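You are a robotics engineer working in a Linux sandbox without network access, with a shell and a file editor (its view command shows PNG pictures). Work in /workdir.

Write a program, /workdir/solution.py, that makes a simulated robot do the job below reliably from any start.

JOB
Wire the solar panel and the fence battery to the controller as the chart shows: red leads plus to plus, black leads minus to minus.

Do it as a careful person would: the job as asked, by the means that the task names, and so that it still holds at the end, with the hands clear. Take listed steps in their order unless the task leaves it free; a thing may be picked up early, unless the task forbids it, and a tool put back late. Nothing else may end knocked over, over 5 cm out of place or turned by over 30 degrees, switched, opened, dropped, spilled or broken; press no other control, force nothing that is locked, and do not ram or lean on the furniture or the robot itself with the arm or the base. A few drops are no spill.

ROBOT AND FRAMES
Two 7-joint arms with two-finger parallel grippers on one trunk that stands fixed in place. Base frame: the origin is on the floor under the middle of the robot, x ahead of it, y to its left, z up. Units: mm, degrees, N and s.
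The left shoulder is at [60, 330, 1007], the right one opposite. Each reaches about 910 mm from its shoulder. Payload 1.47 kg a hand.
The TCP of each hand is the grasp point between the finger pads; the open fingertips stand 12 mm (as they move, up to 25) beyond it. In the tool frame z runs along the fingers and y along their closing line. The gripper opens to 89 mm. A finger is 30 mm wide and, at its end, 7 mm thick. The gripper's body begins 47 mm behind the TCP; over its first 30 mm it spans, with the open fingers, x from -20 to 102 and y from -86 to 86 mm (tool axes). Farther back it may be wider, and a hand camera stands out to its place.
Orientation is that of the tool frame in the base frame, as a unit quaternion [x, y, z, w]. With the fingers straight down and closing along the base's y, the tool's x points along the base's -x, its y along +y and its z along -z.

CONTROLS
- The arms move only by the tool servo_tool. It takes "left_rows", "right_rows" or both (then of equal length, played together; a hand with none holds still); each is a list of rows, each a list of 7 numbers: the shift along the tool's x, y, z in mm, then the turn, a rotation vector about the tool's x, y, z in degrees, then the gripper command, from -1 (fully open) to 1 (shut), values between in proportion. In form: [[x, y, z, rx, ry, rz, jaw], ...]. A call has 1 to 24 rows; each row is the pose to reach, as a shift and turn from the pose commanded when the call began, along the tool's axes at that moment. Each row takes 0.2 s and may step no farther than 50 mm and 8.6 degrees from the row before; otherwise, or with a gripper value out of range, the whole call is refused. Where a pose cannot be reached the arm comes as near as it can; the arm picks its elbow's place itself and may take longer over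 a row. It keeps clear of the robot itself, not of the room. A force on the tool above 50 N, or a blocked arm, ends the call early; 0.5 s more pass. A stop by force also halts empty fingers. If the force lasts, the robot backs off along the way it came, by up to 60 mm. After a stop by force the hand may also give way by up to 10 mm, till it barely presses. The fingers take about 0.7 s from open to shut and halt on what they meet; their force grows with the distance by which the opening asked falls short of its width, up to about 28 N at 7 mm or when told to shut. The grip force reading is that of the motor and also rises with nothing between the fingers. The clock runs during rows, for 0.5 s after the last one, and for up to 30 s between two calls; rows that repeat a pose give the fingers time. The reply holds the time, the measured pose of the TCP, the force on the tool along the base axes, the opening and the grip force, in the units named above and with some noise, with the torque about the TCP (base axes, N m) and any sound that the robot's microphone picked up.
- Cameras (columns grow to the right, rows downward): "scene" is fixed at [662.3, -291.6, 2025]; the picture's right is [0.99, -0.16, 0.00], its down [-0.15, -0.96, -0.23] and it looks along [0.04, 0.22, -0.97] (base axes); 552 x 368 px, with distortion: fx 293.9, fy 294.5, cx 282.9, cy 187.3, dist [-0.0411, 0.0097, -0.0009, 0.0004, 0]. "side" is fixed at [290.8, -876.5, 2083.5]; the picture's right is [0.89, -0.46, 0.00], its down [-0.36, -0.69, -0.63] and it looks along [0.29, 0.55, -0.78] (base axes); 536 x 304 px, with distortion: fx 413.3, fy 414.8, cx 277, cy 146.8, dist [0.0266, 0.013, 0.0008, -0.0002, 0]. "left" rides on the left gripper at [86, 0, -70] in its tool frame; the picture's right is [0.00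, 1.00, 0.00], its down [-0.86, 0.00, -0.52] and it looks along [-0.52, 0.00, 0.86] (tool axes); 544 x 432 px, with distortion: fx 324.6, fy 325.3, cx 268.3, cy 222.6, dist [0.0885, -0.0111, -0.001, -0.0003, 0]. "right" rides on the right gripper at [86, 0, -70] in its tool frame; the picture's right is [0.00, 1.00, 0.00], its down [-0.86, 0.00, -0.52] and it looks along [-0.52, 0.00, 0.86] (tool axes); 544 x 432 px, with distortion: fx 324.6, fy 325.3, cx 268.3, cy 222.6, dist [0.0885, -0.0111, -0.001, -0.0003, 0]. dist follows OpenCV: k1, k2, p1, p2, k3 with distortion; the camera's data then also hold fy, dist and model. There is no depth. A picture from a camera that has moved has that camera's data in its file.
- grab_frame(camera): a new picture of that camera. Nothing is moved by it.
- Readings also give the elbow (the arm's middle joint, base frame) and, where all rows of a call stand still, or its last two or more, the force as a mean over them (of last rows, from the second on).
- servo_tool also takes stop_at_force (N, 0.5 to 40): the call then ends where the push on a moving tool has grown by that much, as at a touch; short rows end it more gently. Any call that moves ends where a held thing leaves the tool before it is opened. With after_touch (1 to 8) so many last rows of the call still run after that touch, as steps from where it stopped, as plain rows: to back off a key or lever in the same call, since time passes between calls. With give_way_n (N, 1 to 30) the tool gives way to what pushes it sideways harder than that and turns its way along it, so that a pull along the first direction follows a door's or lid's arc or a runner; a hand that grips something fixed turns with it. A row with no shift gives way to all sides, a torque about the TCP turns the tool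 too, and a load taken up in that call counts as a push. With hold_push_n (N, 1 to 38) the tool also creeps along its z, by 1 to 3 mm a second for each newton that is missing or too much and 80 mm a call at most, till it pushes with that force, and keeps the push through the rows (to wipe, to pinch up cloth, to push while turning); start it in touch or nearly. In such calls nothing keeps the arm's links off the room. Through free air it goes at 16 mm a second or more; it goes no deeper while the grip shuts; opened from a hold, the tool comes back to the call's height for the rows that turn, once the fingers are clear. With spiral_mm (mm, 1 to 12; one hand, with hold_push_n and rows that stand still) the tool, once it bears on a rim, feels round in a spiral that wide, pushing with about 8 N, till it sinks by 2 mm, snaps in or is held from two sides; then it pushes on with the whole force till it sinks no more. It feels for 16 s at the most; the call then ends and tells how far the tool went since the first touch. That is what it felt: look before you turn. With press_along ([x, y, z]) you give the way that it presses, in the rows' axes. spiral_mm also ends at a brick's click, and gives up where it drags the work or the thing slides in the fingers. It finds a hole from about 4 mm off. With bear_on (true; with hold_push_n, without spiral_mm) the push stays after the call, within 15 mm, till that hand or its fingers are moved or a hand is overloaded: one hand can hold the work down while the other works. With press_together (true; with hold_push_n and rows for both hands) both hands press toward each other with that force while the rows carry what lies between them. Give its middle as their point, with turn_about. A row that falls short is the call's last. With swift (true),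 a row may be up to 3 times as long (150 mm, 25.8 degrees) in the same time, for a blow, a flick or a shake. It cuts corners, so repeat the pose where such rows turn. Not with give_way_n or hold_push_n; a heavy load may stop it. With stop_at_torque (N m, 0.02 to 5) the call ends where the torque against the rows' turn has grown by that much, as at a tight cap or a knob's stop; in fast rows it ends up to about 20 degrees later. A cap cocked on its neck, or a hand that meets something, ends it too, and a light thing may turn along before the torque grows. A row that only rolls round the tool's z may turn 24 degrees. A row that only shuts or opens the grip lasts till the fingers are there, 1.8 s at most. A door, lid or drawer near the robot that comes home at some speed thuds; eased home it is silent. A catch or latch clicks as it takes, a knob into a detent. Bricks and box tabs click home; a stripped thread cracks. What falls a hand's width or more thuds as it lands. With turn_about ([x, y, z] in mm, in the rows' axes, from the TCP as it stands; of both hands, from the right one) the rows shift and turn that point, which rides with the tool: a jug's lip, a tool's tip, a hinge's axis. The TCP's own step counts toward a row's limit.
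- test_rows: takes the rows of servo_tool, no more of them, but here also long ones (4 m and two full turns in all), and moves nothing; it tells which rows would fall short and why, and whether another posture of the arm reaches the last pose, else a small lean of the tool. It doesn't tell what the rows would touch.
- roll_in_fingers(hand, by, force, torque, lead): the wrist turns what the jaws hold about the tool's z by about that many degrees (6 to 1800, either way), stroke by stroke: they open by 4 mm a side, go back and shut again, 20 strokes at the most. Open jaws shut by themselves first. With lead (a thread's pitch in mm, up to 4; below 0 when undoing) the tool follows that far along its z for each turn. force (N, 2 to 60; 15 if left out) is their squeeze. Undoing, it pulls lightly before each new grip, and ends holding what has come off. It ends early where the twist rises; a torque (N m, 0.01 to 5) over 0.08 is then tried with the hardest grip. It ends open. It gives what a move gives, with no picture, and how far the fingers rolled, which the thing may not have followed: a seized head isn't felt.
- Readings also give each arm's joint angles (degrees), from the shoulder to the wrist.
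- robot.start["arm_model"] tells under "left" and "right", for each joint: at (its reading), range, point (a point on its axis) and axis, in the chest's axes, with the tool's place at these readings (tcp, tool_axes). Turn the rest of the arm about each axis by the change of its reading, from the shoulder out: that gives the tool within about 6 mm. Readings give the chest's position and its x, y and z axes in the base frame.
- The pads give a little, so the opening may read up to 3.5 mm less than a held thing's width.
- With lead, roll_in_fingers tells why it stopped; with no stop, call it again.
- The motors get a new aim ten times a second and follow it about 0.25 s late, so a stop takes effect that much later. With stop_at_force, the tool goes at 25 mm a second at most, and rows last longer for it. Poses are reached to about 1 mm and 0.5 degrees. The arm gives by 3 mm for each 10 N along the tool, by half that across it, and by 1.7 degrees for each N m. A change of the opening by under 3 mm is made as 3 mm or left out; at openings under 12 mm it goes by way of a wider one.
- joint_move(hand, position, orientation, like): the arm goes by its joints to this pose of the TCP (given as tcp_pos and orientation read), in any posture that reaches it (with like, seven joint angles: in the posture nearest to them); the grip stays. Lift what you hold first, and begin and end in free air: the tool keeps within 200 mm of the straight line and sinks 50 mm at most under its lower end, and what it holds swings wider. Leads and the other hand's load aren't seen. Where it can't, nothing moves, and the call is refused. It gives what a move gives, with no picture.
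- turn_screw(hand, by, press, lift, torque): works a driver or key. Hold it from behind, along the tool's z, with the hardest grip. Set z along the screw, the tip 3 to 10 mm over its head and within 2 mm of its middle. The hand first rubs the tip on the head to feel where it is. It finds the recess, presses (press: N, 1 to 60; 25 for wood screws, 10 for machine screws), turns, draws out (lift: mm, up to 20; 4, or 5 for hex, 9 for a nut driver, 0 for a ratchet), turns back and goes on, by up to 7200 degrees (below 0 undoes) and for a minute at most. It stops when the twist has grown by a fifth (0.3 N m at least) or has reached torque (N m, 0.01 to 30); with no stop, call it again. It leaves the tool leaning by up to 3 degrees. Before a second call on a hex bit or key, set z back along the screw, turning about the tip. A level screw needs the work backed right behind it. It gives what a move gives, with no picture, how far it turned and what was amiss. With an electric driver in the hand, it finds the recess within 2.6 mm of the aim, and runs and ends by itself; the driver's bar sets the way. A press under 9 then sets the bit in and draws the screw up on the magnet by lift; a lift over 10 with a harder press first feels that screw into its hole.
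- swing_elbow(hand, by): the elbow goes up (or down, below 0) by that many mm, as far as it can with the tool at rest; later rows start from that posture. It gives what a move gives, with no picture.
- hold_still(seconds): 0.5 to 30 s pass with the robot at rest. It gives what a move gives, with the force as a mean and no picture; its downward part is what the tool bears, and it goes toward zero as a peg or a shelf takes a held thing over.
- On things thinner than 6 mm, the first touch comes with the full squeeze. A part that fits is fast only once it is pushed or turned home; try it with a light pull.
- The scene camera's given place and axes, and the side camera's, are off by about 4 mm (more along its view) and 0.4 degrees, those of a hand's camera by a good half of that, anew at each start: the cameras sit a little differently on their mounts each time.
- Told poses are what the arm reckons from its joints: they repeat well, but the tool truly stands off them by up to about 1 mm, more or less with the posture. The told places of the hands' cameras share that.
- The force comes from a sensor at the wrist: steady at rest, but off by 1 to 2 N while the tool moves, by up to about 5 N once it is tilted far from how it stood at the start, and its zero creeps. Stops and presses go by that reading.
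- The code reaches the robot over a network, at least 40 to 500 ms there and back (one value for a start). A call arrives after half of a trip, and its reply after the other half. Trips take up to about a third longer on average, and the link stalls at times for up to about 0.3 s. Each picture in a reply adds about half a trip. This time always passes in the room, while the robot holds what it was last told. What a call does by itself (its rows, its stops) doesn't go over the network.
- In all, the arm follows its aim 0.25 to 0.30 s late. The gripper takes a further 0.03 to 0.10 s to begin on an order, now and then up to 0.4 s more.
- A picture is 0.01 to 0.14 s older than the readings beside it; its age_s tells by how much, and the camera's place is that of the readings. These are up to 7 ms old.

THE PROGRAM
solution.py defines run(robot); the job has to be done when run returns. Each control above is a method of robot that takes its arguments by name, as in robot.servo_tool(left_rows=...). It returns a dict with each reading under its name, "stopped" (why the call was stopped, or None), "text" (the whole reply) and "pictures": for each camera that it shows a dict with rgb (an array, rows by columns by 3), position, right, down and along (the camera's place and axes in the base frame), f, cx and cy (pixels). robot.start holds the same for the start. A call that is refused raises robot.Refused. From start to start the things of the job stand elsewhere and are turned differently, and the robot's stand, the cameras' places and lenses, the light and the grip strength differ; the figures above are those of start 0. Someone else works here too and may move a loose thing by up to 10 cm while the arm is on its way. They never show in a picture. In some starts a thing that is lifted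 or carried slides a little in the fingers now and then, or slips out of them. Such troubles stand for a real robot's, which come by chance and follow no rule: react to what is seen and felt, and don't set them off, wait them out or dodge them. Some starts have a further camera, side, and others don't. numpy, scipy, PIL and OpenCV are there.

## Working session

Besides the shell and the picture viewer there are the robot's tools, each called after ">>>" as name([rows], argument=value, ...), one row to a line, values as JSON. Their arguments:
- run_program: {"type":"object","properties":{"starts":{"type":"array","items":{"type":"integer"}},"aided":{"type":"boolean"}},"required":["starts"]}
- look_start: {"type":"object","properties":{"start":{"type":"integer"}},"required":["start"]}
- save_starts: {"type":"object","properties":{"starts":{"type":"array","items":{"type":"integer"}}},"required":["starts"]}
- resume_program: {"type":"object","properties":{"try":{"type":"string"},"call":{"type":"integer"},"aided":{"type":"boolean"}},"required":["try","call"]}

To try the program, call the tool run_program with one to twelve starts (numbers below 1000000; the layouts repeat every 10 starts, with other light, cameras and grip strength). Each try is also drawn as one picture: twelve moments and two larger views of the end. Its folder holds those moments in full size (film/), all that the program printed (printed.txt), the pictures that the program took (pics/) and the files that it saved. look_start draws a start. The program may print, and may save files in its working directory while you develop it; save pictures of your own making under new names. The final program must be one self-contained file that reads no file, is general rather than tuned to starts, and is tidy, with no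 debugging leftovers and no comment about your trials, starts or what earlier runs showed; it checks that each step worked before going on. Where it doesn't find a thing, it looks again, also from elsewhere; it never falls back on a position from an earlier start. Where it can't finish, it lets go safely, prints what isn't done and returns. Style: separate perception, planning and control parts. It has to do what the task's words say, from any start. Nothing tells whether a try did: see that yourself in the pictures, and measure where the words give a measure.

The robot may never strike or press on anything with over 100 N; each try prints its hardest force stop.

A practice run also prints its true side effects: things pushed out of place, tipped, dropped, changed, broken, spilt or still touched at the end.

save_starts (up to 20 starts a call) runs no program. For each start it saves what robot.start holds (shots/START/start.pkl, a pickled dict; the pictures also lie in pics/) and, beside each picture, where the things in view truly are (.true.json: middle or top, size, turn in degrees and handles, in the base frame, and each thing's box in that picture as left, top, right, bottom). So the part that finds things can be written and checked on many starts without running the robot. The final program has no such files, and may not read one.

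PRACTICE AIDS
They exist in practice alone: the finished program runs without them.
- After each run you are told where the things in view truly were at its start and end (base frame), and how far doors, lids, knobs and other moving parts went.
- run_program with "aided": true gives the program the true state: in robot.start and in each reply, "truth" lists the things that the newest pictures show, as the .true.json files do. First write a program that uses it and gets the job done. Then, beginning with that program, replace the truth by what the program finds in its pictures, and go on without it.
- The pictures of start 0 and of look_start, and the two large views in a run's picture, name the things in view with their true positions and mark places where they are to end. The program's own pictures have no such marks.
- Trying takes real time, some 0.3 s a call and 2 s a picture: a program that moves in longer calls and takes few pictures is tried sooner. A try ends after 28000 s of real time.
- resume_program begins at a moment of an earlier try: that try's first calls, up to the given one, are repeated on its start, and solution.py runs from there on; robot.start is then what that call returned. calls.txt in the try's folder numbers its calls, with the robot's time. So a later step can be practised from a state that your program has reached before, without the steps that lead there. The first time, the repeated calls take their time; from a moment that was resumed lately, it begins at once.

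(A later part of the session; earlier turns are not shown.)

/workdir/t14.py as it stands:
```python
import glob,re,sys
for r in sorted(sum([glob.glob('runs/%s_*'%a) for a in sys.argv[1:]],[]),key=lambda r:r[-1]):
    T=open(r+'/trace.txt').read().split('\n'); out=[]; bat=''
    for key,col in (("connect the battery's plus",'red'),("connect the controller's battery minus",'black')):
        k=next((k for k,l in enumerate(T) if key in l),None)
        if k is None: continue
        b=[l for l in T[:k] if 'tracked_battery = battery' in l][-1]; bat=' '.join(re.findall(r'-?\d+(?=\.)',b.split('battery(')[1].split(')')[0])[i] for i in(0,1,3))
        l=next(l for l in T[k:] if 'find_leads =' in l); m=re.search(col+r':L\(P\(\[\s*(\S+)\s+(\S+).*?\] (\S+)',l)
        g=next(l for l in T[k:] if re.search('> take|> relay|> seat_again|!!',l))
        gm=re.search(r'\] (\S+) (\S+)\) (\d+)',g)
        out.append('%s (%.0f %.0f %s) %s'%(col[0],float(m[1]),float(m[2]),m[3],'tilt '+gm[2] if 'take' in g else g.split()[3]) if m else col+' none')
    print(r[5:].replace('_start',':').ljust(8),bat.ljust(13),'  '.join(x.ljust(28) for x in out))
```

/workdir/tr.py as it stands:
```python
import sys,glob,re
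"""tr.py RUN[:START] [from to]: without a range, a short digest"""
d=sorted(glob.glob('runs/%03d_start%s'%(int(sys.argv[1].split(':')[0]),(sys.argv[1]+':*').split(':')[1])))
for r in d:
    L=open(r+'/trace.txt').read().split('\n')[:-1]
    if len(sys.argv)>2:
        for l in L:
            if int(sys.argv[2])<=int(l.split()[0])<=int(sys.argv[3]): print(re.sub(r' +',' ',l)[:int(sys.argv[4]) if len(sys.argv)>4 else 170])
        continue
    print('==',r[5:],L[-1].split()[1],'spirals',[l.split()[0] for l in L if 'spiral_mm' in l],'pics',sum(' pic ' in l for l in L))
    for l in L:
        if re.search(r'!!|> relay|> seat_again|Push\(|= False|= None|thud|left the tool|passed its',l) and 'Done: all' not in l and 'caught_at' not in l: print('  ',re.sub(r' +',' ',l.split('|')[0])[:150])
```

>>> run_program(starts=[185,195,190,192,194,163,168,1105], aided=true)

```text
start 185: the program ran to its end; ended at 900 s after 427 calls; force stops 0; side effects: none; picture: runs/040_start185/film.png
truly, at the start (base frame, mm): red lead middle [758.0, 412.0, 743.0]; red plug middle [842.0, 485.0, 747.0], turned -63.0 degrees; red plug middle [867.0, 437.0, 747.0], turned -63.0 degrees; black lead middle [578.0, 452.0, 743.0]; black plug middle [689.0, 451.0, 747.0], turned -104.0 degrees; black plug middle [675.0, 399.0, 747.0], turned -104.0 degrees; red lead middle [559.0, -270.0, 743.0]; red plug middle [669.0, -285.0, 747.0], turned -111.0 degrees; red plug middle [649.0, -335.0, 747.0], turned -111.0 degrees; black lead middle [662.0, -422.0, 743.0]; black plug middle [772.0, -434.0, 747.0], turned -110.0 degrees; black plug middle [753.0, -485.0, 747.0], turned -110.0 degrees
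truly, at the end (base frame, mm): red lead middle [584.0, 190.0, 761.0]; red plug middle [686.0, 266.0, 778.0], turned -90.0 degrees; red plug middle [686.0, 114.0, 778.0], turned -90.0 degrees; black lead middle [585.0, 145.0, 759.0]; black plug middle [687.0, 220.0, 778.0], turned -90.0 degrees; black plug middle [686.0, 69.0, 778.0], turned -90.0 degrees; red lead middle [590.0, -52.0, 762.0]; red plug middle [659.0, -145.0, 778.0], turned -113.0 degrees; red plug middle [686.0, 10.0, 778.0], turned -90.0 degrees; black lead middle [583.0, -92.0, 764.0]; black plug middle [642.0, -187.0, 778.0], turned -112.0 degrees; black plug middle [687.0, -35.0, 778.0], turned -89.0 degrees; fence battery middle [706.0, -189.0, 793.0], turned -112.0 degrees; wiring chart middle [990.0, -86.0, 873.0], turned -104.0 degrees
PRELUDE goal [ 696. -183.  -16.] [Push(180 -0.45 70), Push(0 0.30 130)]
PRELUDE end at call 62 [692, -185, 793]/-19
BATTERY home [ 693. -185.  -18.] end [ 707. -190.  -22.] d 14 turn -4
Done: all eight plugs are seated.
TRUTH r[686, 266, 778]/0 r[686, 114, 778]/0 b[687, 220, 778]/0 b[686, 69, 778]/0 r[659, -145, 778]/-23 r[686, 10, 778]/0 b[642, -187, 778]/-22 b[687, -35, 778]/1 BAT[706, -189, 793]/-22 BAT[990, -86, 873]/-14
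time 899.7 calls 427

start 195: the program ran to its end; ended at 4338 s after 1847 calls; force stops 0; side effects: none; picture: runs/040_start195/film.png
truly, at the start (base frame, mm): red lead middle [758.0, 412.0, 743.0]; red plug middle [842.0, 485.0, 747.0], turned -63.0 degrees; red plug middle [867.0, 437.0, 747.0], turned -63.0 degrees; black lead middle [578.0, 452.0, 743.0]; black plug middle [689.0, 451.0, 747.0], turned -104.0 degrees; black plug middle [675.0, 399.0, 747.0], turned -104.0 degrees; red lead middle [559.0, -270.0, 743.0]; red plug middle [669.0, -285.0, 747.0], turned -111.0 degrees; red plug middle [649.0, -335.0, 747.0], turned -111.0 degrees; black lead middle [662.0, -422.0, 743.0]; black plug middle [772.0, -434.0, 747.0], turned -110.0 degrees; black plug middle [753.0, -485.0, 747.0], turned -110.0 degrees; fence battery middle [647.0, -150.0, 793.0], turned -116.0 degrees
truly, at the end (base frame, mm): red lead middle [584.0, 190.0, 761.0]; red plug middle [687.0, 266.0, 778.0], turned -90.0 degrees; red plug middle [687.0, 115.0, 778.0], turned -90.0 degrees; black lead middle [584.0, 145.0, 759.0]; black plug middle [686.0, 221.0, 778.0], turned -90.0 degrees; black plug middle [686.0, 70.0, 778.0], turned -90.0 degrees; red lead middle [534.0, 30.0, 708.0]; red plug middle [686.0, 11.0, 778.0], turned 145.0 degrees; red plug middle [494.0, 18.0, 547.0], turned 155.0 degrees; black lead middle [552.0, -114.0, 804.0]; black plug middle [569.0, -206.0, 778.0], turned -88.0 degrees; black plug middle [686.0, -35.0, 778.0], turned -89.0 degrees; fence battery middle [628.0, -181.0, 793.0], turned -88.0 degrees
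PRELUDE goal [617. -84. -14.] [Push(180 0.15 50), Push(90 0.15 50)]
PRELUDE end at call 79 [591, -168, 793]/-14
Setback at the controller's battery plus socket: the arm fell short of its goal
Setback at the battery's plus socket: the red plug cannot be taken where it was seen
Setback at the battery's plus socket: the red plug cannot be taken where it was seen
Setback at the battery's plus socket: the red plug cannot be taken where it was seen
Setback at the battery's plus socket: the red plug cannot be taken where it was seen
Setback at the battery's plus socket: the red plug cannot be taken where it was seen
BATTERY home [ 596. -169.  -14.] end [ 633. -181.    2.] d 39 turn 16
Not done: no plug is seated in the battery's plus socket.
TRUTH r[687, 266, 778]/0 r[687, 115, 778]/0 b[686, 221, 778]/0 b[686, 70, 778]/0~91 r[686, 11, 778]/-125~91 r[494, 18, 547]/-115~4 b[569, -206, 778]/2 b[686, -35, 778]/1 BAT[628, -181, 793]/2
time 4337.9 calls 1847

start 190: the program ran to its end; ended at 4415 s after 2076 calls; force stops 0; side effects: sk red1 lead a on the floor; sk red1 lead b on the floor; picture: runs/040_start190/film.png
truly, at the start (base frame, mm): red lead middle [551.0, 420.0, 743.0]; red plug middle [646.0, 479.0, 747.0], turned -73.0 degrees; red plug middle [662.0, 427.0, 747.0], turned -73.0 degrees; black lead middle [586.0, 305.0, 743.0]; black plug middle [670.0, 377.0, 747.0], turned -63.0 degrees; black plug middle [695.0, 329.0, 747.0], turned -63.0 degrees; red lead middle [568.0, -335.0, 743.0]; red plug middle [676.0, -307.0, 747.0], turned -89.0 degrees; red plug middle [677.0, -361.0, 747.0], turned -89.0 degrees; black lead middle [718.0, -381.0, 743.0]; black plug middle [784.0, -286.0, 747.0], turned -69.0 degrees; black plug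 middle [803.0, -336.0, 747.0], turned -69.0 degrees
truly, at the end (base frame, mm): red lead middle [583.0, 192.0, 765.0]; red plug middle [686.0, 266.0, 778.0], turned -90.0 degrees; red plug middle [686.0, 115.0, 778.0], turned -90.0 degrees; black lead middle [591.0, 149.0, 771.0]; black plug middle [687.0, 70.0, 778.0], turned -90.0 degrees; black plug middle [686.0, 220.0, 778.0], turned -52.0 degrees; red lead middle [498.0, 102.0, 5.0]; red plug middle [407.0, -13.0, 9.0], turned -42.0 degrees; red plug middle [596.0, 24.0, 7.0], turned 21.0 degrees; black lead middle [586.0, -121.0, 774.0]; black plug middle [686.0, -34.0, 778.0], turned -90.0 degrees; black plug middle [578.0, -186.0, 778.0], turned -90.0 degrees; fence battery middle [639.0, -164.0, 793.0], turned -90.0 degrees
PRELUDE goal [ 635. -147.    2.] [Push(90 0.00 120), Push(270 -0.15 160)]
PRELUDE end at call 80 [631, -125, 793]/7
Setback at the battery's plus socket: the plug does not go home
Setback at the controller's battery plus socket: cannot find the red lead
Setback at the controller's battery plus socket: cannot find the red lead
Setback at the controller's battery plus socket: cannot find the red lead
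Setback at the controller's battery plus socket: cannot find the red lead
Setback at the controller's battery plus socket: cannot find the red lead
Setback at the controller's battery plus socket: cannot find the red lead
Setback at the controller's battery plus socket: cannot find the red lead
Setback at the controller's battery plus socket: cannot find the red lead
BATTERY home [ 633. -124.    8.] end [ 644. -173.  -11.] d 50 turn -18
Not done: no plug is seated in the controller's battery plus socket, the battery's plus socket.
TRUTH r[686, 266, 778]/0 r[686, 115, 778]/0 b[687, 70, 778]/0 b[686, 220, 778]/38~91 r[407, -13, 9]/48~96 r[596, 24, 7]/111 b[686, -34, 778]/0 b[578, -186, 778]/0~89 BAT[639, -164, 793]/0
time 4415.0 calls 2076

start 192: the program ran to its end; ended at 1028 s after 497 calls; force stops 0; side effects: none; picture: runs/040_start192/film.png
truly, at the start (base frame, mm): red lead middle [598.0, 600.0, 743.0]; red plug middle [708.0, 582.0, 747.0], turned -113.0 degrees; red plug middle [687.0, 532.0, 747.0], turned -113.0 degrees; black lead middle [576.0, 284.0, 743.0]; black plug middle [648.0, 369.0, 747.0], turned -54.0 degrees; black plug middle [679.0, 325.0, 747.0], turned -54.0 degrees; red lead middle [788.0, -142.0, 743.0]; red plug middle [890.0, -188.0, 747.0], turned -128.0 degrees; red plug middle [855.0, -229.0, 747.0], turned -128.0 degrees; black lead middle [694.0, -511.0, 743.0]; black plug middle [764.0, -425.0, 747.0], turned -53.0 degrees; black plug middle [797.0, -468.0, 747.0], turned -53.0 degrees; fence battery middle [624.0, -88.0, 793.0], turned -70.0 degrees
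truly, at the end (base frame, mm): red lead middle [584.0, 191.0, 761.0]; red plug middle [687.0, 266.0, 778.0], turned -90.0 degrees; red plug middle [686.0, 115.0, 778.0], turned -90.0 degrees; black lead middle [584.0, 145.0, 759.0]; black plug middle [686.0, 220.0, 778.0], turned -90.0 degrees; black plug middle [686.0, 70.0, 778.0], turned -90.0 degrees; red lead middle [560.0, -68.0, 768.0]; red plug middle [580.0, -169.0, 778.0], turned -88.0 degrees; red plug middle [687.0, 10.0, 778.0], turned -90.0 degrees; black lead middle [557.0, -108.0, 774.0]; black plug middle [582.0, -214.0, 778.0], turned -87.0 degrees; black plug middle [687.0, -35.0, 778.0], turned -90.0 degrees; fence battery middle [641.0, -188.0, 793.0], turned -87.0 degrees
PRELUDE goal [ 643. -174.   -1.] [Push(270 -0.15 40), Push(270 -0.30 50)]
PRELUDE end at call 58 [641, -172, 793]/2
Setback at the battery's plus socket: the hand met something
Setback at the battery's plus socket: the hand met something
BATTERY home [ 644. -173.    2.] end [ 644. -189.    3.] d 16 turn 1
Done: all eight plugs are seated.
TRUTH r[687, 266, 778]/0 r[686, 115, 778]/0 b[686, 220, 778]/0~91 b[686, 70, 778]/0~91 r[580, -169, 778]/2 r[687, 10, 778]/0 b[582, -214, 778]/3 b[687, -35, 778]/0 BAT[641, -188, 793]/3
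time 1027.6 calls 497

start 194: the program ran to its end; ended at 996 s after 513 calls; force stops 0; side effects: none; picture: runs/040_start194/film.png
truly, at the start (base frame, mm): red lead middle [716.0, 513.0, 743.0]; red plug middle [821.0, 549.0, 747.0], turned -85.0 degrees; red plug middle [825.0, 495.0, 747.0], turned -85.0 degrees; black lead middle [545.0, 313.0, 743.0]; black plug middle [643.0, 365.0, 747.0], turned -76.0 degrees; black plug middle [656.0, 312.0, 747.0], turned -76.0 degrees; red lead middle [605.0, -337.0, 743.0]; red plug middle [708.0, -294.0, 747.0], turned -81.0 degrees; red plug middle [716.0, -347.0, 747.0], turned -81.0 degrees; black lead middle [567.0, -494.0, 743.0]; black plug middle [648.0, -418.0, 747.0], turned -61.0 degrees; black plug middle [674.0, -466.0, 747.0], turned -61.0 degrees; fence battery middle [618.0, -66.0, 793.0], turned -54.0 degrees
truly, at the end (base frame, mm): red lead middle [584.0, 190.0, 761.0]; red plug middle [687.0, 266.0, 778.0], turned -90.0 degrees; red plug middle [687.0, 114.0, 778.0], turned -90.0 degrees; black lead middle [584.0, 145.0, 759.0]; black plug middle [686.0, 220.0, 778.0], turned -90.0 degrees; black plug middle [686.0, 69.0, 778.0], turned -90.0 degrees; red lead middle [532.0, -20.0, 756.0]; red plug middle [686.0, 10.0, 778.0], turned -89.0 degrees; red plug middle [546.0, -96.0, 778.0], turned -70.0 degrees; black lead middle [547.0, -50.0, 778.0]; black plug middle [562.0, -138.0, 778.0], turned -70.0 degrees; black plug middle [686.0, -33.0, 778.0], turned -93.0 degrees; fence battery middle [611.0, -96.0, 793.0], turned -69.0 degrees
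PRELUDE goal [637. -64.  -2.] [Push(270 -0.45 50), Push(90 -0.30 50)]
PRELUDE end at call 65 [632, -66, 793]/6
Setback at the controller's battery plus socket: the arm fell short of its goal
BATTERY home [635. -66.   6.] end [613. -95.  21.] d 37 turn 15
Done: all eight plugs are seated.
TRUTH r[687, 266, 778]/0~91 r[687, 114, 778]/0~91 b[686, 220, 778]/0 b[686, 69, 778]/0 r[686, 10, 778]/1~91 r[546, -96, 778]/20~91 b[562, -138, 778]/20 b[686, -33, 778]/-3 BAT[611, -96, 793]/21
time 995.6 calls 513

start 163: the program ran to its end; ended at 1150 s after 503 calls; force stops 0; side effects: none; picture: runs/040_start163/film.png
truly, at the start (base frame, mm): red lead middle [604.0, 569.0, 743.0]; red plug middle [715.0, 558.0, 747.0], turned -110.0 degrees; red plug middle [697.0, 507.0, 747.0], turned -110.0 degrees; black lead middle [534.0, 331.0, 743.0]; black plug middle [641.0, 361.0, 747.0], turned -88.0 degrees; black plug middle [643.0, 307.0, 747.0], turned -88.0 degrees; red lead middle [757.0, -293.0, 743.0]; red plug middle [853.0, -237.0, 747.0], turned -74.0 degrees; red plug middle [868.0, -289.0, 747.0], turned -73.0 degrees; black lead middle [563.0, -403.0, 743.0]; black plug middle [673.0, -395.0, 747.0], turned -100.0 degrees; black plug middle [664.0, -448.0, 747.0], turned -100.0 degrees; fence battery middle [705.0, -190.0, 793.0], turned -121.0 degrees
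truly, at the end (base frame, mm): red lead middle [583.0, 190.0, 761.0]; red plug middle [686.0, 266.0, 778.0], turned -90.0 degrees; red plug middle [686.0, 115.0, 778.0], turned -90.0 degrees; black lead middle [584.0, 145.0, 759.0]; black plug middle [686.0, 220.0, 778.0], turned -90.0 degrees; black plug middle [686.0, 70.0, 778.0], turned -90.0 degrees; red lead middle [579.0, -51.0, 770.0]; red plug middle [672.0, -130.0, 778.0], turned 66.0 degrees; red plug middle [686.0, 10.0, 778.0], turned -90.0 degrees; black lead middle [585.0, -85.0, 767.0]; black plug middle [654.0, -171.0, 778.0], turned -114.0 degrees; black plug middle [687.0, -35.0, 778.0], turned -90.0 degrees; fence battery middle [718.0, -176.0, 793.0], turned -114.0 degrees
PRELUDE goal [ 612. -154.  -19.] [Push(90 0.45 20)]
PRELUDE end at call 42 [718, -176, 793]/-24
Setback at the battery's plus socket: the red plug cannot be taken where it was seen
Setback at the battery's plus socket: the red plug cannot be taken where it was seen
BATTERY home [ 720. -177.  -25.] end [ 721. -177.  -24.] d 0 turn 0
Done: all eight plugs are seated.
TRUTH r[686, 266, 778]/0 r[686, 115, 778]/0 b[686, 220, 778]/0 b[686, 70, 778]/0~91 r[672, -130, 778]/156~91 r[686, 10, 778]/0 b[654, -171, 778]/-24 b[687, -35, 778]/0~89 BAT[718, -176, 793]/-24
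time 1149.8 calls 503

start 168: the program ran to its end; ended at 817 s after 384 calls; force stops 0; side effects: none; picture: runs/040_start168/film.png
truly, at the start (base frame, mm): red lead middle [651.0, 501.0, 743.0]; red plug middle [745.0, 562.0, 747.0], turned -71.0 degrees; red plug middle [762.0, 510.0, 747.0], turned -71.0 degrees; black lead middle [625.0, 432.0, 769.0]; black plug middle [728.0, 388.0, 749.0], turned 158.0 degrees; black plug middle [688.0, 356.0, 747.0], turned -165.0 degrees; red lead middle [660.0, -294.0, 743.0]; red plug middle [772.0, -291.0, 747.0], turned -102.0 degrees; red plug middle [760.0, -343.0, 747.0], turned -102.0 degrees; black lead middle [603.0, -421.0, 743.0]; black plug middle [714.0, -424.0, 747.0], turned -106.0 degrees; black plug middle [700.0, -476.0, 747.0], turned -106.0 degrees; fence battery middle [699.0, -171.0, 793.0], turned -117.0 degrees
truly, at the end (base frame, mm): red lead middle [583.0, 190.0, 763.0]; red plug middle [687.0, 266.0, 778.0], turned -90.0 degrees; red plug middle [687.0, 115.0, 778.0], turned -90.0 degrees; black lead middle [585.0, 149.0, 761.0]; black plug middle [686.0, 220.0, 778.0], turned -90.0 degrees; black plug middle [687.0, 70.0, 778.0], turned -83.0 degrees; red lead middle [586.0, -37.0, 761.0]; red plug middle [656.0, -124.0, 778.0], turned -117.0 degrees; red plug middle [687.0, 10.0, 778.0], turned -90.0 degrees; black lead middle [579.0, -75.0, 763.0]; black plug middle [636.0, -164.0, 778.0], turned -117.0 degrees; black plug middle [687.0, -35.0, 778.0], turned -90.0 degrees; fence battery middle [700.0, -172.0, 793.0], turned -117.0 degrees
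PRELUDE goal [ 714. -204.   17.] []
PRELUDE end at call 24 [699, -171, 793]/-27
BATTERY home [ 701. -171.  -27.] end [ 701. -171.  -26.] d 0 turn 0
Done: all eight plugs are seated.
TRUTH r[687, 266, 778]/0~91 r[687, 115, 778]/0~91 b[686, 220, 778]/0 b[687, 70, 778]/7 r[656, -124, 778]/-27 r[687, 10, 778]/0 b[636, -164, 778]/-27~91 b[687, -35, 778]/0~89 BAT[700, -172, 793]/-27
time 816.6 calls 384

start 1105: the program ran to its end; ended at 3521 s after 1529 calls; force stops 0; side effects: none; picture: runs/040_start1105/film.png
truly, at the start (base frame, mm): red lead middle [758.0, 412.0, 743.0]; red plug middle [842.0, 485.0, 747.0], turned -63.0 degrees; red plug middle [867.0, 437.0, 747.0], turned -63.0 degrees; black lead middle [578.0, 452.0, 743.0]; black plug middle [689.0, 451.0, 747.0], turned -104.0 degrees; black plug middle [675.0, 399.0, 747.0], turned -104.0 degrees; red lead middle [559.0, -270.0, 743.0]; red plug middle [669.0, -285.0, 747.0], turned -111.0 degrees; red plug middle [649.0, -335.0, 747.0], turned -111.0 degrees; black lead middle [662.0, -422.0, 743.0]; black plug middle [772.0, -434.0, 747.0], turned -110.0 degrees; black plug middle [753.0, -485.0, 747.0], turned -110.0 degrees; fence battery middle [647.0, -150.0, 793.0], turned -116.0 degrees
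truly, at the end (base frame, mm): red lead middle [584.0, 190.0, 760.0]; red plug middle [687.0, 266.0, 777.0], turned -90.0 degrees; red plug middle [686.0, 115.0, 778.0], turned -90.0 degrees; black lead middle [585.0, 145.0, 759.0]; black plug middle [686.0, 220.0, 778.0], turned -90.0 degrees; black plug middle [687.0, 70.0, 778.0], turned -90.0 degrees; red lead middle [542.0, -23.0, 755.0]; red plug middle [687.0, 10.0, 778.0], turned -90.0 degrees; red plug middle [581.0, -116.0, 778.0], turned -97.0 degrees; black lead middle [552.0, -72.0, 786.0]; black plug middle [576.0, -161.0, 778.0], turned -97.0 degrees; black plug middle [686.0, -35.0, 778.0], turned -90.0 degrees; fence battery middle [638.0, -145.0, 793.0], turned -96.0 degrees
PRELUDE goal [ 601. -123.   11.] [Push(180 0.45 50), Push(90 0.45 20)]
PRELUDE end at call 78 [603, -123, 793]/10
BATTERY home [ 606. -124.   10.] end [ 641. -146.   -6.] d 41 turn -16
Done: all eight plugs are seated.
TRUTH r[687, 266, 777]/0~91 r[686, 115, 778]/0 b[686, 220, 778]/0 b[687, 70, 778]/0~91 r[687, 10, 778]/0~91 r[581, -116, 778]/-7~91 b[576, -161, 778]/-7 b[686, -35, 778]/0 BAT[638, -145, 793]/-6
time 3520.6 calls 1529
```

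```bash
cd /workdir && for s in 195 1105; do python tr.py 040:$s | cut -c1-170 | head -34; done; grep -n SHORT runs/040_start19[45]/trace.txt | cut -c1-700
```

```text
== 040_start195 4338s spirals ['232', '1468'] pics 273
    24 41s !! PRELUDE goal [617. -84. -14.] [Push(180 0.15 50), Push(90 0.15 50)]
    79 131s !! PRELUDE end at call 79 [591, -168, 793]/-14
    100 161s pushes_aside = [Push(270 -0.45 10), Push(0 0.45 40)] 
    105 175s > relay red L(P([ 672.3 -284.3 747.4] -18 s1.17) P([ 652.1 -333.9 747.4] -22 s1.14) s1.97)
    128 220s pushes_aside = [Push(0 0.45 40), Push(270 -0.15 30)] 
    133 235s > relay red L(P([ 670.5 -284.9 747.4] -8 s1.14) P([ 633.5 -354.5 747.4] -15 s1.13) s2.06)
    140 266s !! Setback at the controller's battery plus socket: the arm fell short of its goal
    152 288s pushes_aside = [Push(0 0.45 40), Push(270 -0.45 10)] 
    166 322s . [ 562.6 -174.8 785.8] f [-5.8 -0.2 3.6] w 80.7 stopped in row 1 (right hand): the held thing left the tool;
    171 329s . [ 561.2 -175.9 785.9] f [-0.8 0.4 1.8] w 80.3 stopped in row 2 (right hand): the held thing left the tool;
    176 334s pushes_aside = [Push(270 -0.15 30)] 
    263 532s > seat_again the controller's battery plus socket
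    310 668s > seat_again the controller's battery plus socket
    356 789s > seat_again the controller's battery plus socket
    408 928s > seat_again the controller's battery plus socket
    457 1063s > seat_again the controller's battery plus socket
    506 1203s > seat_again the controller's battery plus socket
    553 1328s > seat_again the controller's battery plus socket
    600 1460s > seat_again the controller's battery plus socket
    709 1732s pushes_back = [Push(90 0.15 20)] 
    905 2095s > seat_again the controller's battery plus socket
    954 2224s > seat_again the controller's battery plus socket
    963 2294s . [559.1 121.3 830.6] f [-0.5 0.1 0.8] w 14.1 heard: thud
   1003 2356s > seat_again the controller's battery plus socket
   1052 2490s > seat_again the controller's battery plus socket
   1099 2613s > seat_again the controller's battery plus socket
   1145 2736s > seat_again the controller's battery plus socket
   1202 2876s !! Setback at the battery's plus socket: the red plug cannot be taken where it was seen
   1236 2920s > seat_again the controller's battery plus socket
   1284 3052s > seat_again the controller's battery plus socket
   1333 3179s > seat_again the controller's battery plus socket
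   1399 3332s > seat_again the controller's battery plus socket
   1450 3468s > seat_again the controller's battery plus socket
== 040_start1105 3521s spirals ['1171', '1428'] pics 195
    24 40s !! PRELUDE goal [ 601. -123. 11.] [Push(180 0.45 50), Push(90 0.45 20)]
    78 132s !! PRELUDE end at call 78 [603, -123, 793]/10
    99 161s pushes_aside = [Push(270 -0.15 70), Push(0 0.00 30)] 
    103 171s > relay red L(P([ 670.8 -286.4 749.1] -16 s1.16) P([ 650.8 -335.4 749.1] -20 s1.13) s2.06)
    119 229s pushes_aside = [Push(270 -0.45 60), Push(0 0.45 40)] 
    140 272s pushes_aside = [Push(0 0.30 30)] 
    153 308s . [ 559.3 -182.3 788. ] f [-2.7 0.7 2. ] w 77.2 stopped in row 1 (right hand): the held thing left the tool;
    156 313s . [ 562.6 -178.9 787.2] f [-0.1 -0.1 -0.3] w 79.2 stopped in row 2 (right hand): the held thing left the tool;
    172 345s > relay red L(P([ 676. -322.6 749.1] 24 s0.95) P([ 689. -331.8 749.1] 24 s0.88) s1.81)
    192 418s > relay red L(P([ 705. -379. 749.1] -24 s0.91) P([ 711.6 -394.2 749.1] -16 s0.89) s1.81)
    210 481s pushes_aside = [Push(0 0.45 10)] 
    217 502s > relay red L(P([ 718.8 -375.2 749.1] -20 s1.07) P([ 720. -397.2 749.1] -14 s1.03) s1.95)
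    241 581s > relay red L(P([ 729.8 -396.6 749.1] -3 s1.07) P([ 721. -374.8 749.1] -19 s0.97) s1.92)
    318 786s > seat_again the controller's battery plus socket
    367 927s > seat_again the controller's battery plus socket
    404 1034s > seat_again the controller's battery plus socket
    535 1325s > seat_again the battery's minus socket
    585 1441s > seat_again the battery's minus socket
    634 1558s > seat_again the battery's minus socket
    692 1687s > seat_again the battery's minus socket
    751 1820s > seat_again the battery's minus socket
    812 1956s > seat_again the battery's minus socket
    865 2077s > seat_again the battery's minus socket
    915 2195s > seat_again the battery's minus socket
    968 2317s > seat_again the battery's minus socket
   1000 2408s pushes_back = [Push(90 0.30 40)] 
   1200 2805s pushes_aside = [Push(270 -0.15 60)] 
   1242 2877s > seat_again the battery's minus socket
   1302 3010s > seat_again the battery's minus socket
   1353 3126s > seat_again the battery's minus socket
   1409 3254s > seat_again the battery's minus socket
   1495 3465s pushes_back = [Push(90 -0.15 50)] 
   1529 3521s !! BATTERY home [ 606. -124. 10.] end [ 641. -146. -6.] d 41 turn -16
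runs/040_start194/trace.txt:21:  31    55s    SHORT at H([613.  -7. 831.] 105 -5) q [ -8.  71.  77.  74. -72.  88. -43.] goal [H([565.  11. 829.] 126 -6), H([577.   7. 829.] 121 -6), H([588.   2. 829.] 117 -6), H([599.  -5. 829.] 112 -6), H([609. -11. 829.] 108 -6), H([619. -19. 829.] 103 -6)] ["right joints allow a turn about the tool's z of: [220.0, -130.0]"]
runs/040_start194/trace.txt:97: 145   270s    SHORT at H([ 621. -115.  831.] 119 -5) q [-28.  69.  81.  90. -73.  84. -60.] goal [H([620.  27. 829.] 96 -6), H([619.  16. 829.] 97 -6), H([618.   6. 829.] 99 -6), H([617.  -5. 829.] 100 -6), H([617. -15. 829.] 102 -6), H([617. -26. 829.] 103 -6), H([617. -36. 829.] 105 -6), H([617. -46. 829.] 106 -6), H([618. -57. 829.] 108 -6), H([619. -67. 829.] 109 -6), H([620. -78. 829.] 111 -6), H([621. -88. 829.] 112 -6), H([623. -98. 829.] 114 -6), H([ 625. -109.  829.] 115 -6), H([ 627. -119.  829.] 117 -6), H([ 629. -129.  829.] 118 -6)] ["right joints allow a turn about the tool's z of: [260.0, -110.0]"]
runs/040_start194/trace.txt:119: 167   298s    SHORT at H([ 691. -366.  890.] -3 16) q [ -14.   75.   79.   28.  102.  -83. -164.] goal [H([ 710. -367.  891.] -3 -2)] ['right hand out of reach, approached as far as the arm can: row 4 (row 4: the arm is stretched; short by 7.0 mm and 7.0 degrees)', "right joints allow a turn about the tool's z of: [340.0, -10.0]"]
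runs/040_start194/trace.txt:124: 169   299s    SHORT at H([ 689. -366.  901.] -3 17) q [ -12.   74.   80.   24.  102.  -84. -166.] goal [H([ 690. -366. 1001.] -3 16)] ['right hand out of reach, approached as far as the arm can: row 1 (row 1: the arm is stretched; short by 12.0 mm and 0.0 degrees)', "right joints allow a turn about the tool's z of: [340.0, -10.0]"]
runs/040_start194/trace.txt:288: 331   651s    SHORT at H([ 713. -249.  829.] 126 5) q [-30.  72.  74.  66. -63.  84. -94.] goal [H([ 726. -290.  829.] 119 6), H([ 723. -280.  829.] 120 6), H([ 720. -271.  829.] 122 6), H([ 717. -261.  829.] 123 6), H([ 713. -251.  829.] 125 6), H([ 710. -242.  829.] 126 6), H([ 705. -232.  829.] 128 6)] ["right joints allow a turn about the tool's z of: [290.0, -80.0]"]
runs/040_start195/trace.txt:23:  30    58s    SHORT at H([ 676. -161.  819.] -19 -5) q [-24.  74.  77.  70. -66.  86.  62.] goal [H([ 711. -179.  816.] -26 -6), H([ 702. -173.  816.] -24 -6), H([ 694. -168.  816.] -22 -6), H([ 685. -163.  816.] -21 -6), H([ 676. -158.  816.] -20 -6), H([ 667. -153.  816.] -18 -6)] ["right joints allow a turn about the tool's z of: [120.0, -240.0]"]
runs/040_start195/trace.txt:28:  35    64s    SHORT at H([ 667. -154.  818.] -18 -6) q [-24.  73.  77.  72. -65.  86.  62.] goal [H([ 677. -162.  820.] -19 -5)] ["right joints allow a turn about the tool's z of: [120.0, -240.0]"]
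runs/040_start195/trace.txt:42:  69   118s    SHORT at H([610. -68. 831.] 76 -5) q [-19.  68.  77.  82. -68.  86. -17.] goal [H([635. -46. 829.] 70 -6), H([629. -55. 829.] 71 -6), H([624. -64. 829.] 73 -6), H([619. -73. 829.] 74 -6), H([614. -82. 829.] 76 -6)] ["right joints allow a turn about the tool's z of: [200.0, -160.0]"]
runs/040_start195/trace.txt:45:  72   121s    SHORT at H([613. -80. 829.] 76 -6) q [-19.  68.  76.  82. -67.  86. -18.] goal [H([611. -68. 831.] 76 -5)] ["right joints allow a turn about the tool's z of: [200.0, -160.0]"]
runs/040_start195/trace.txt:100: 140   266s    SHORT at H([ 666. -362. 1006.] -23 20) q [ -11.   65.   82.   27.   96.  -93. -142.] goal [H([ 542. -338.  880.] -14 20), H([ 542. -338. 1005.] -14 20), H([ 738. -377. 1007.] -29 20), H([ 738. -377. 1007.] -29 20), H([ 704. -377.  972.] -29 20), H([ 612. -377.  903.] -29 20), H([ 543. -377.  777.] -29 20)] ['right hand out of reach, approached as far as the arm can: row 21 (row 21: joint 6 at its end (1 is at the shoulder); short by 19.0 mm and 1.0 degrees)', "right joints allow a turn about the tool's z of: [320.0, -30.0]"]
runs/040_start195/trace.txt:104: 141   269s    SHORT at H([ 689. -378.  955.] -23 21) q [ -11.   71.   86.   25.   89.  -88. -144.] goal [H([ 786. -437.  770.] -23 25)] ['right hand out of reach, approached as far as the arm can: row 5 (row 5: the arm is stretched; short by 15.0 mm and 0.0 degrees)', "right joints allow a turn about the tool's z of: [320.0, -30.0]"]
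runs/040_start195/trace.txt:105: 142   270s    SHORT at H([ 688. -378.  959.] -23 21) q [ -12.   70.   86.   26.   89.  -89. -144.] goal [H([ 689. -378.  985.] -23 21)] ['right hand out of reach, approached as far as the arm can: row 1 (row 1: the arm is stretched; short by 12.0 mm and 0.0 degrees)', "right joints allow a turn about the tool's z of: [320.0, -30.0]"]
runs/040_start195/trace.txt:107: 143   272s    SHORT at H([ 696. -383.  939.] -23 22) q [  -9.   72.   85.   21.   88.  -86. -146.] goal [H([ 793. -423.  770.] -23 25)] ['right hand out of reach, approached as far as the arm can: row 2 (row 2: the arm is stretched; short by 8.0 mm and 0.0 degrees)', "right joints allow a turn about the tool's z of: [320.0, -30.0]"]
runs/040_start195/trace.txt:108: 144   272s    SHORT at H([ 694. -383.  946.] -23 22) q [ -15.   71.   85.   32.   90.  -87. -140.] goal [H([ 696. -383.  969.] -23 22)] ['right hand out of reach, approached as far as the arm can: row 1 (row 1: the arm is stretched; short by 9.0 mm and 0.0 degrees)', "right joints allow a turn about the tool's z of: [320.0, -30.0]"]
runs/040_start195/trace.txt:110: 145   274s    SHORT at H([ 701. -382.  933.] -23 22) q [ -12.   73.   85.   27.   89.  -85. -143.] goal [H([ 799. -368.  770.] -23 25)] ['right hand out of reach, approached as far as the arm can: row 2 (row 2: the arm is stretched; short by 15.0 mm and 0.0 degrees)', "right joints allow a turn about the tool's z of: [320.0, -30.0]"]
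runs/040_start195/trace.txt:111: 146   275s    SHORT at H([ 699. -382.  940.] -23 22) q [ -11.   72.   85.   25.   89.  -86. -144.] goal [H([ 701. -382.  963.] -23 22)] ['right hand out of reach, approached as far as the arm can: row 1 (row 1: the arm is stretched; short by 8.0 mm and 0.0 degrees)', "right joints allow a turn about the tool's z of: [320.0, -30.0]"]
runs/040_start195/trace.txt:114: 148   277s    SHORT at H([ 698. -382.  942.] -23 22) q [ -11.   72.   85.   24.   89.  -86. -144.] goal [H([ 699. -382. 1000.] -23 22)] ['right hand out of reach, approached as far as the arm can: row 1 (row 1: the arm is stretched; short by 18.0 mm and 0.0 degrees)', "right joints allow a turn about the tool's z of: [320.0, -30.0]"]
runs/040_start195/trace.txt:143: 188   366s    SHORT at H([633. -93. 829.] 91 -5) q [-21.  70.  78.  80. -71.  86. -35.] goal [H([628. -76. 828.] 94 -6), H([631. -86. 828.] 92 -6), H([634. -96. 828.] 91 -6), H([ 636. -106.  828.] 89 -6)] ["right joints allow a turn about the tool's z of: [220.0, -140.0]"]
runs/040_start195/trace.txt:611: 718  1748s    SHORT at H([ 641. -287.  826.] 91 4) q [-51.  66.  78.  95. -63.  74. -54.] goal [H([ 634. -290.  828.] 90 6), H([ 636. -280.  828.] 92 6), H([ 638. -270.  828.] 93 6)] ["right joints allow a turn about the tool's z of: [260.0, -120.0]"]
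```

```bash
cd /workdir && python tr.py 040:190 | cut -c1-170 | head -24; python tr.py 040:192 | cut -c1-170; python tr.py 040:163 | cut -c1-170; python t14.py 038 039 040
```

```text
== 040_start190 4415s spirals ['1087', '1322', '1486', '1708'] pics 322
    20 31s !! PRELUDE goal [ 635. -147. 2.] [Push(90 0.00 120), Push(270 -0.15 160)]
    80 130s !! PRELUDE end at call 80 [631, -125, 793]/7
    101 158s pushes_aside = [Push(270 0.00 110)] 
    106 169s > relay red L(P([ 678.1 -359.2 749.2] 0 s1.17) P([ 677.1 -305.6 749.2] 0 s1.13) s2.08)
    122 223s pushes_aside = [Push(270 0.00 110)] 
    207 393s > seat_again the controller's battery plus socket
    262 537s > seat_again the controller's battery plus socket
    271 601s . [623.4 9.6 814.7] f [-0.6 -0.1 -0.4] w 13.9 heard: thud
    314 662s > seat_again the controller's battery plus socket
    368 799s > seat_again the controller's battery plus socket
    426 941s > seat_again the controller's battery plus socket
    479 1082s > seat_again the controller's battery plus socket
    488 1148s . [623.5 10.9 816. ] f [-0.2 0. -0.6] w 13.9 heard: thud
    532 1210s > seat_again the controller's battery plus socket
    593 1356s > seat_again the controller's battery plus socket
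    648 1496s > seat_again the controller's battery plus socket
    720 1691s > seat_again the battery's minus socket
    792 1858s pushes_back = [Push(90 0.15 70)] 
    962 2170s pushes_aside = [Push(270 -0.15 80)] 
   1011 2242s > seat_again the controller's battery plus socket
   1069 2382s > seat_again the controller's battery plus socket
   1131 2543s > seat_again the controller's battery plus socket
   1190 2672s > seat_again the controller's battery plus socket
== 040_start192 1028s spirals [] pics 68
    23 38s !! PRELUDE goal [ 643. -174. -1.] [Push(270 -0.15 40), Push(270 -0.30 50)]
    58 98s !! PRELUDE end at call 58 [641, -172, 793]/2
    79 127s pushes_aside = [Push(270 0.00 20)] 
    158 314s !! Setback at the battery's plus socket: the hand met something
    182 353s !! Setback at the battery's plus socket: the hand met something
    194 367s > seat_again the controller's battery plus socket
    497 1028s !! BATTERY home [ 644. -173. 2.] end [ 644. -189. 3.] d 16 turn 1
== 040_start163 1150s spirals ['252'] pics 69
    26 46s !! PRELUDE goal [ 612. -154. -19.] [Push(90 0.45 20)]
    42 105s !! PRELUDE end at call 42 [718, -176, 793]/-24
    70 153s > relay red L(P([ 869.3 -234.5 748.8] 16 s1.13) P([ 871.9 -289.5 748.8] 22 s1.10) s2.00)
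    138 317s !! Setback at the battery's plus socket: the red plug cannot be taken where it was seen
    154 343s !! Setback at the battery's plus socket: the red plug cannot be taken where it was seen
    167 361s > seat_again the controller's battery plus socket
    199 478s > seat_again the controller's battery plus socket
    503 1150s !! BATTERY home [ 720. -177. -25.] end [ 721. -177. -24.] d 0 turn 0
038:160  651 -216 32   r (585 -100 -45) tilt 30      b (682 -336 -56) seat_again 
038:170  628 -226 28   r (666 57 2) tilt 20          b (633 -374 -78) tilt -2    
039:180  589 -195 1    r (657 73 11) tilt 20         b (608 -401 -44) tilt 20    
040:190  597 -233 8    red none                      b (585 -371 -76) seat_again 
038:162  597 -187 0    r (671 8 -28) tilt 20         b (559 -391 -40) tilt 20    
039:182  628 -231 30   b (616 -477 -40) tilt 20    
039:172  615 -237 21   r (540 -101 -68) tilt 20      b (608 -480 -40) tilt 20    
040:192  595 -191 3    r (674 9 -28) tilt 20         b (573 -402 -37) tilt 20    Traceback (most recent call last):
  File "/workdir/t14.py", line 11, in <module>
    out.append('%s (%.0f %.0f %s) %s'%(col[0],float(m[1]),float(m[2]),m[3],'tilt '+gm[2] if 'take' in g else g.split()[3]) if m else col+' none')
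                                                                                   ~~^^^
TypeError: 'NoneType' object is not subscriptable
```

```bash
cd /workdir && ls && wc -l src/*.py && cat build.sh && ls runs | tail -30
```

```text
build.sh
ctl.py
dev.py
ed.py
exp6.py
ins.py
kin.py
kit.py
layouts.py
lm.py
mont.py
old
pics
rm.py
runs
shots
solution.py
src
start0
t10.py
t11.py
t12.py
t13.py
t14.py
t15.py
t2.py
t3.py
t4.py
t5.py
t6.py
t7.py
t8.py
t9.py
tdev.py
tk.py
tk2.py
tk3.py
tlead.py
tplug.py
tpush.py
tpush2.py
tr.py
view
x1.py
x2.py
x3.py
x4.py
x5.py
x6.py
x7.py
x8.py
  217 src/a_parts.py
  223 src/b_perception.py
  217 src/c_leads.py
  471 src/d_planning.py
  226 src/e_control.py
  434 src/f_job.py
 1788 total
#!/bin/bash
cd /workdir; python - "$@" <<'P'
import sys
parts=[open('src/%s.py'%n).read().strip('\n') for n in 'a_parts b_perception c_leads d_planning e_control f_job'.split()]
s='\n\n\n'.join(parts)+'\n'
for extra in sys.argv[1:]: s+=open(extra).read()
open('solution.py','w').write(s); compile(s,'solution.py','exec'); print(len(s.split('\n')),'lines')
P
037_start202
037_start203
037_start204
037_start205
037_start206
037_start207
037_start208
037_start209
038_start160
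038_start162
038_start164
038_start165
038_start170
038_start175
039_start172
039_start174
039_start175
039_start180
039_start182
039_start184
039_start185
039_start195
040_start1105
040_start163
040_start168
040_start185
040_start190
040_start192
040_start194
040_start195
```

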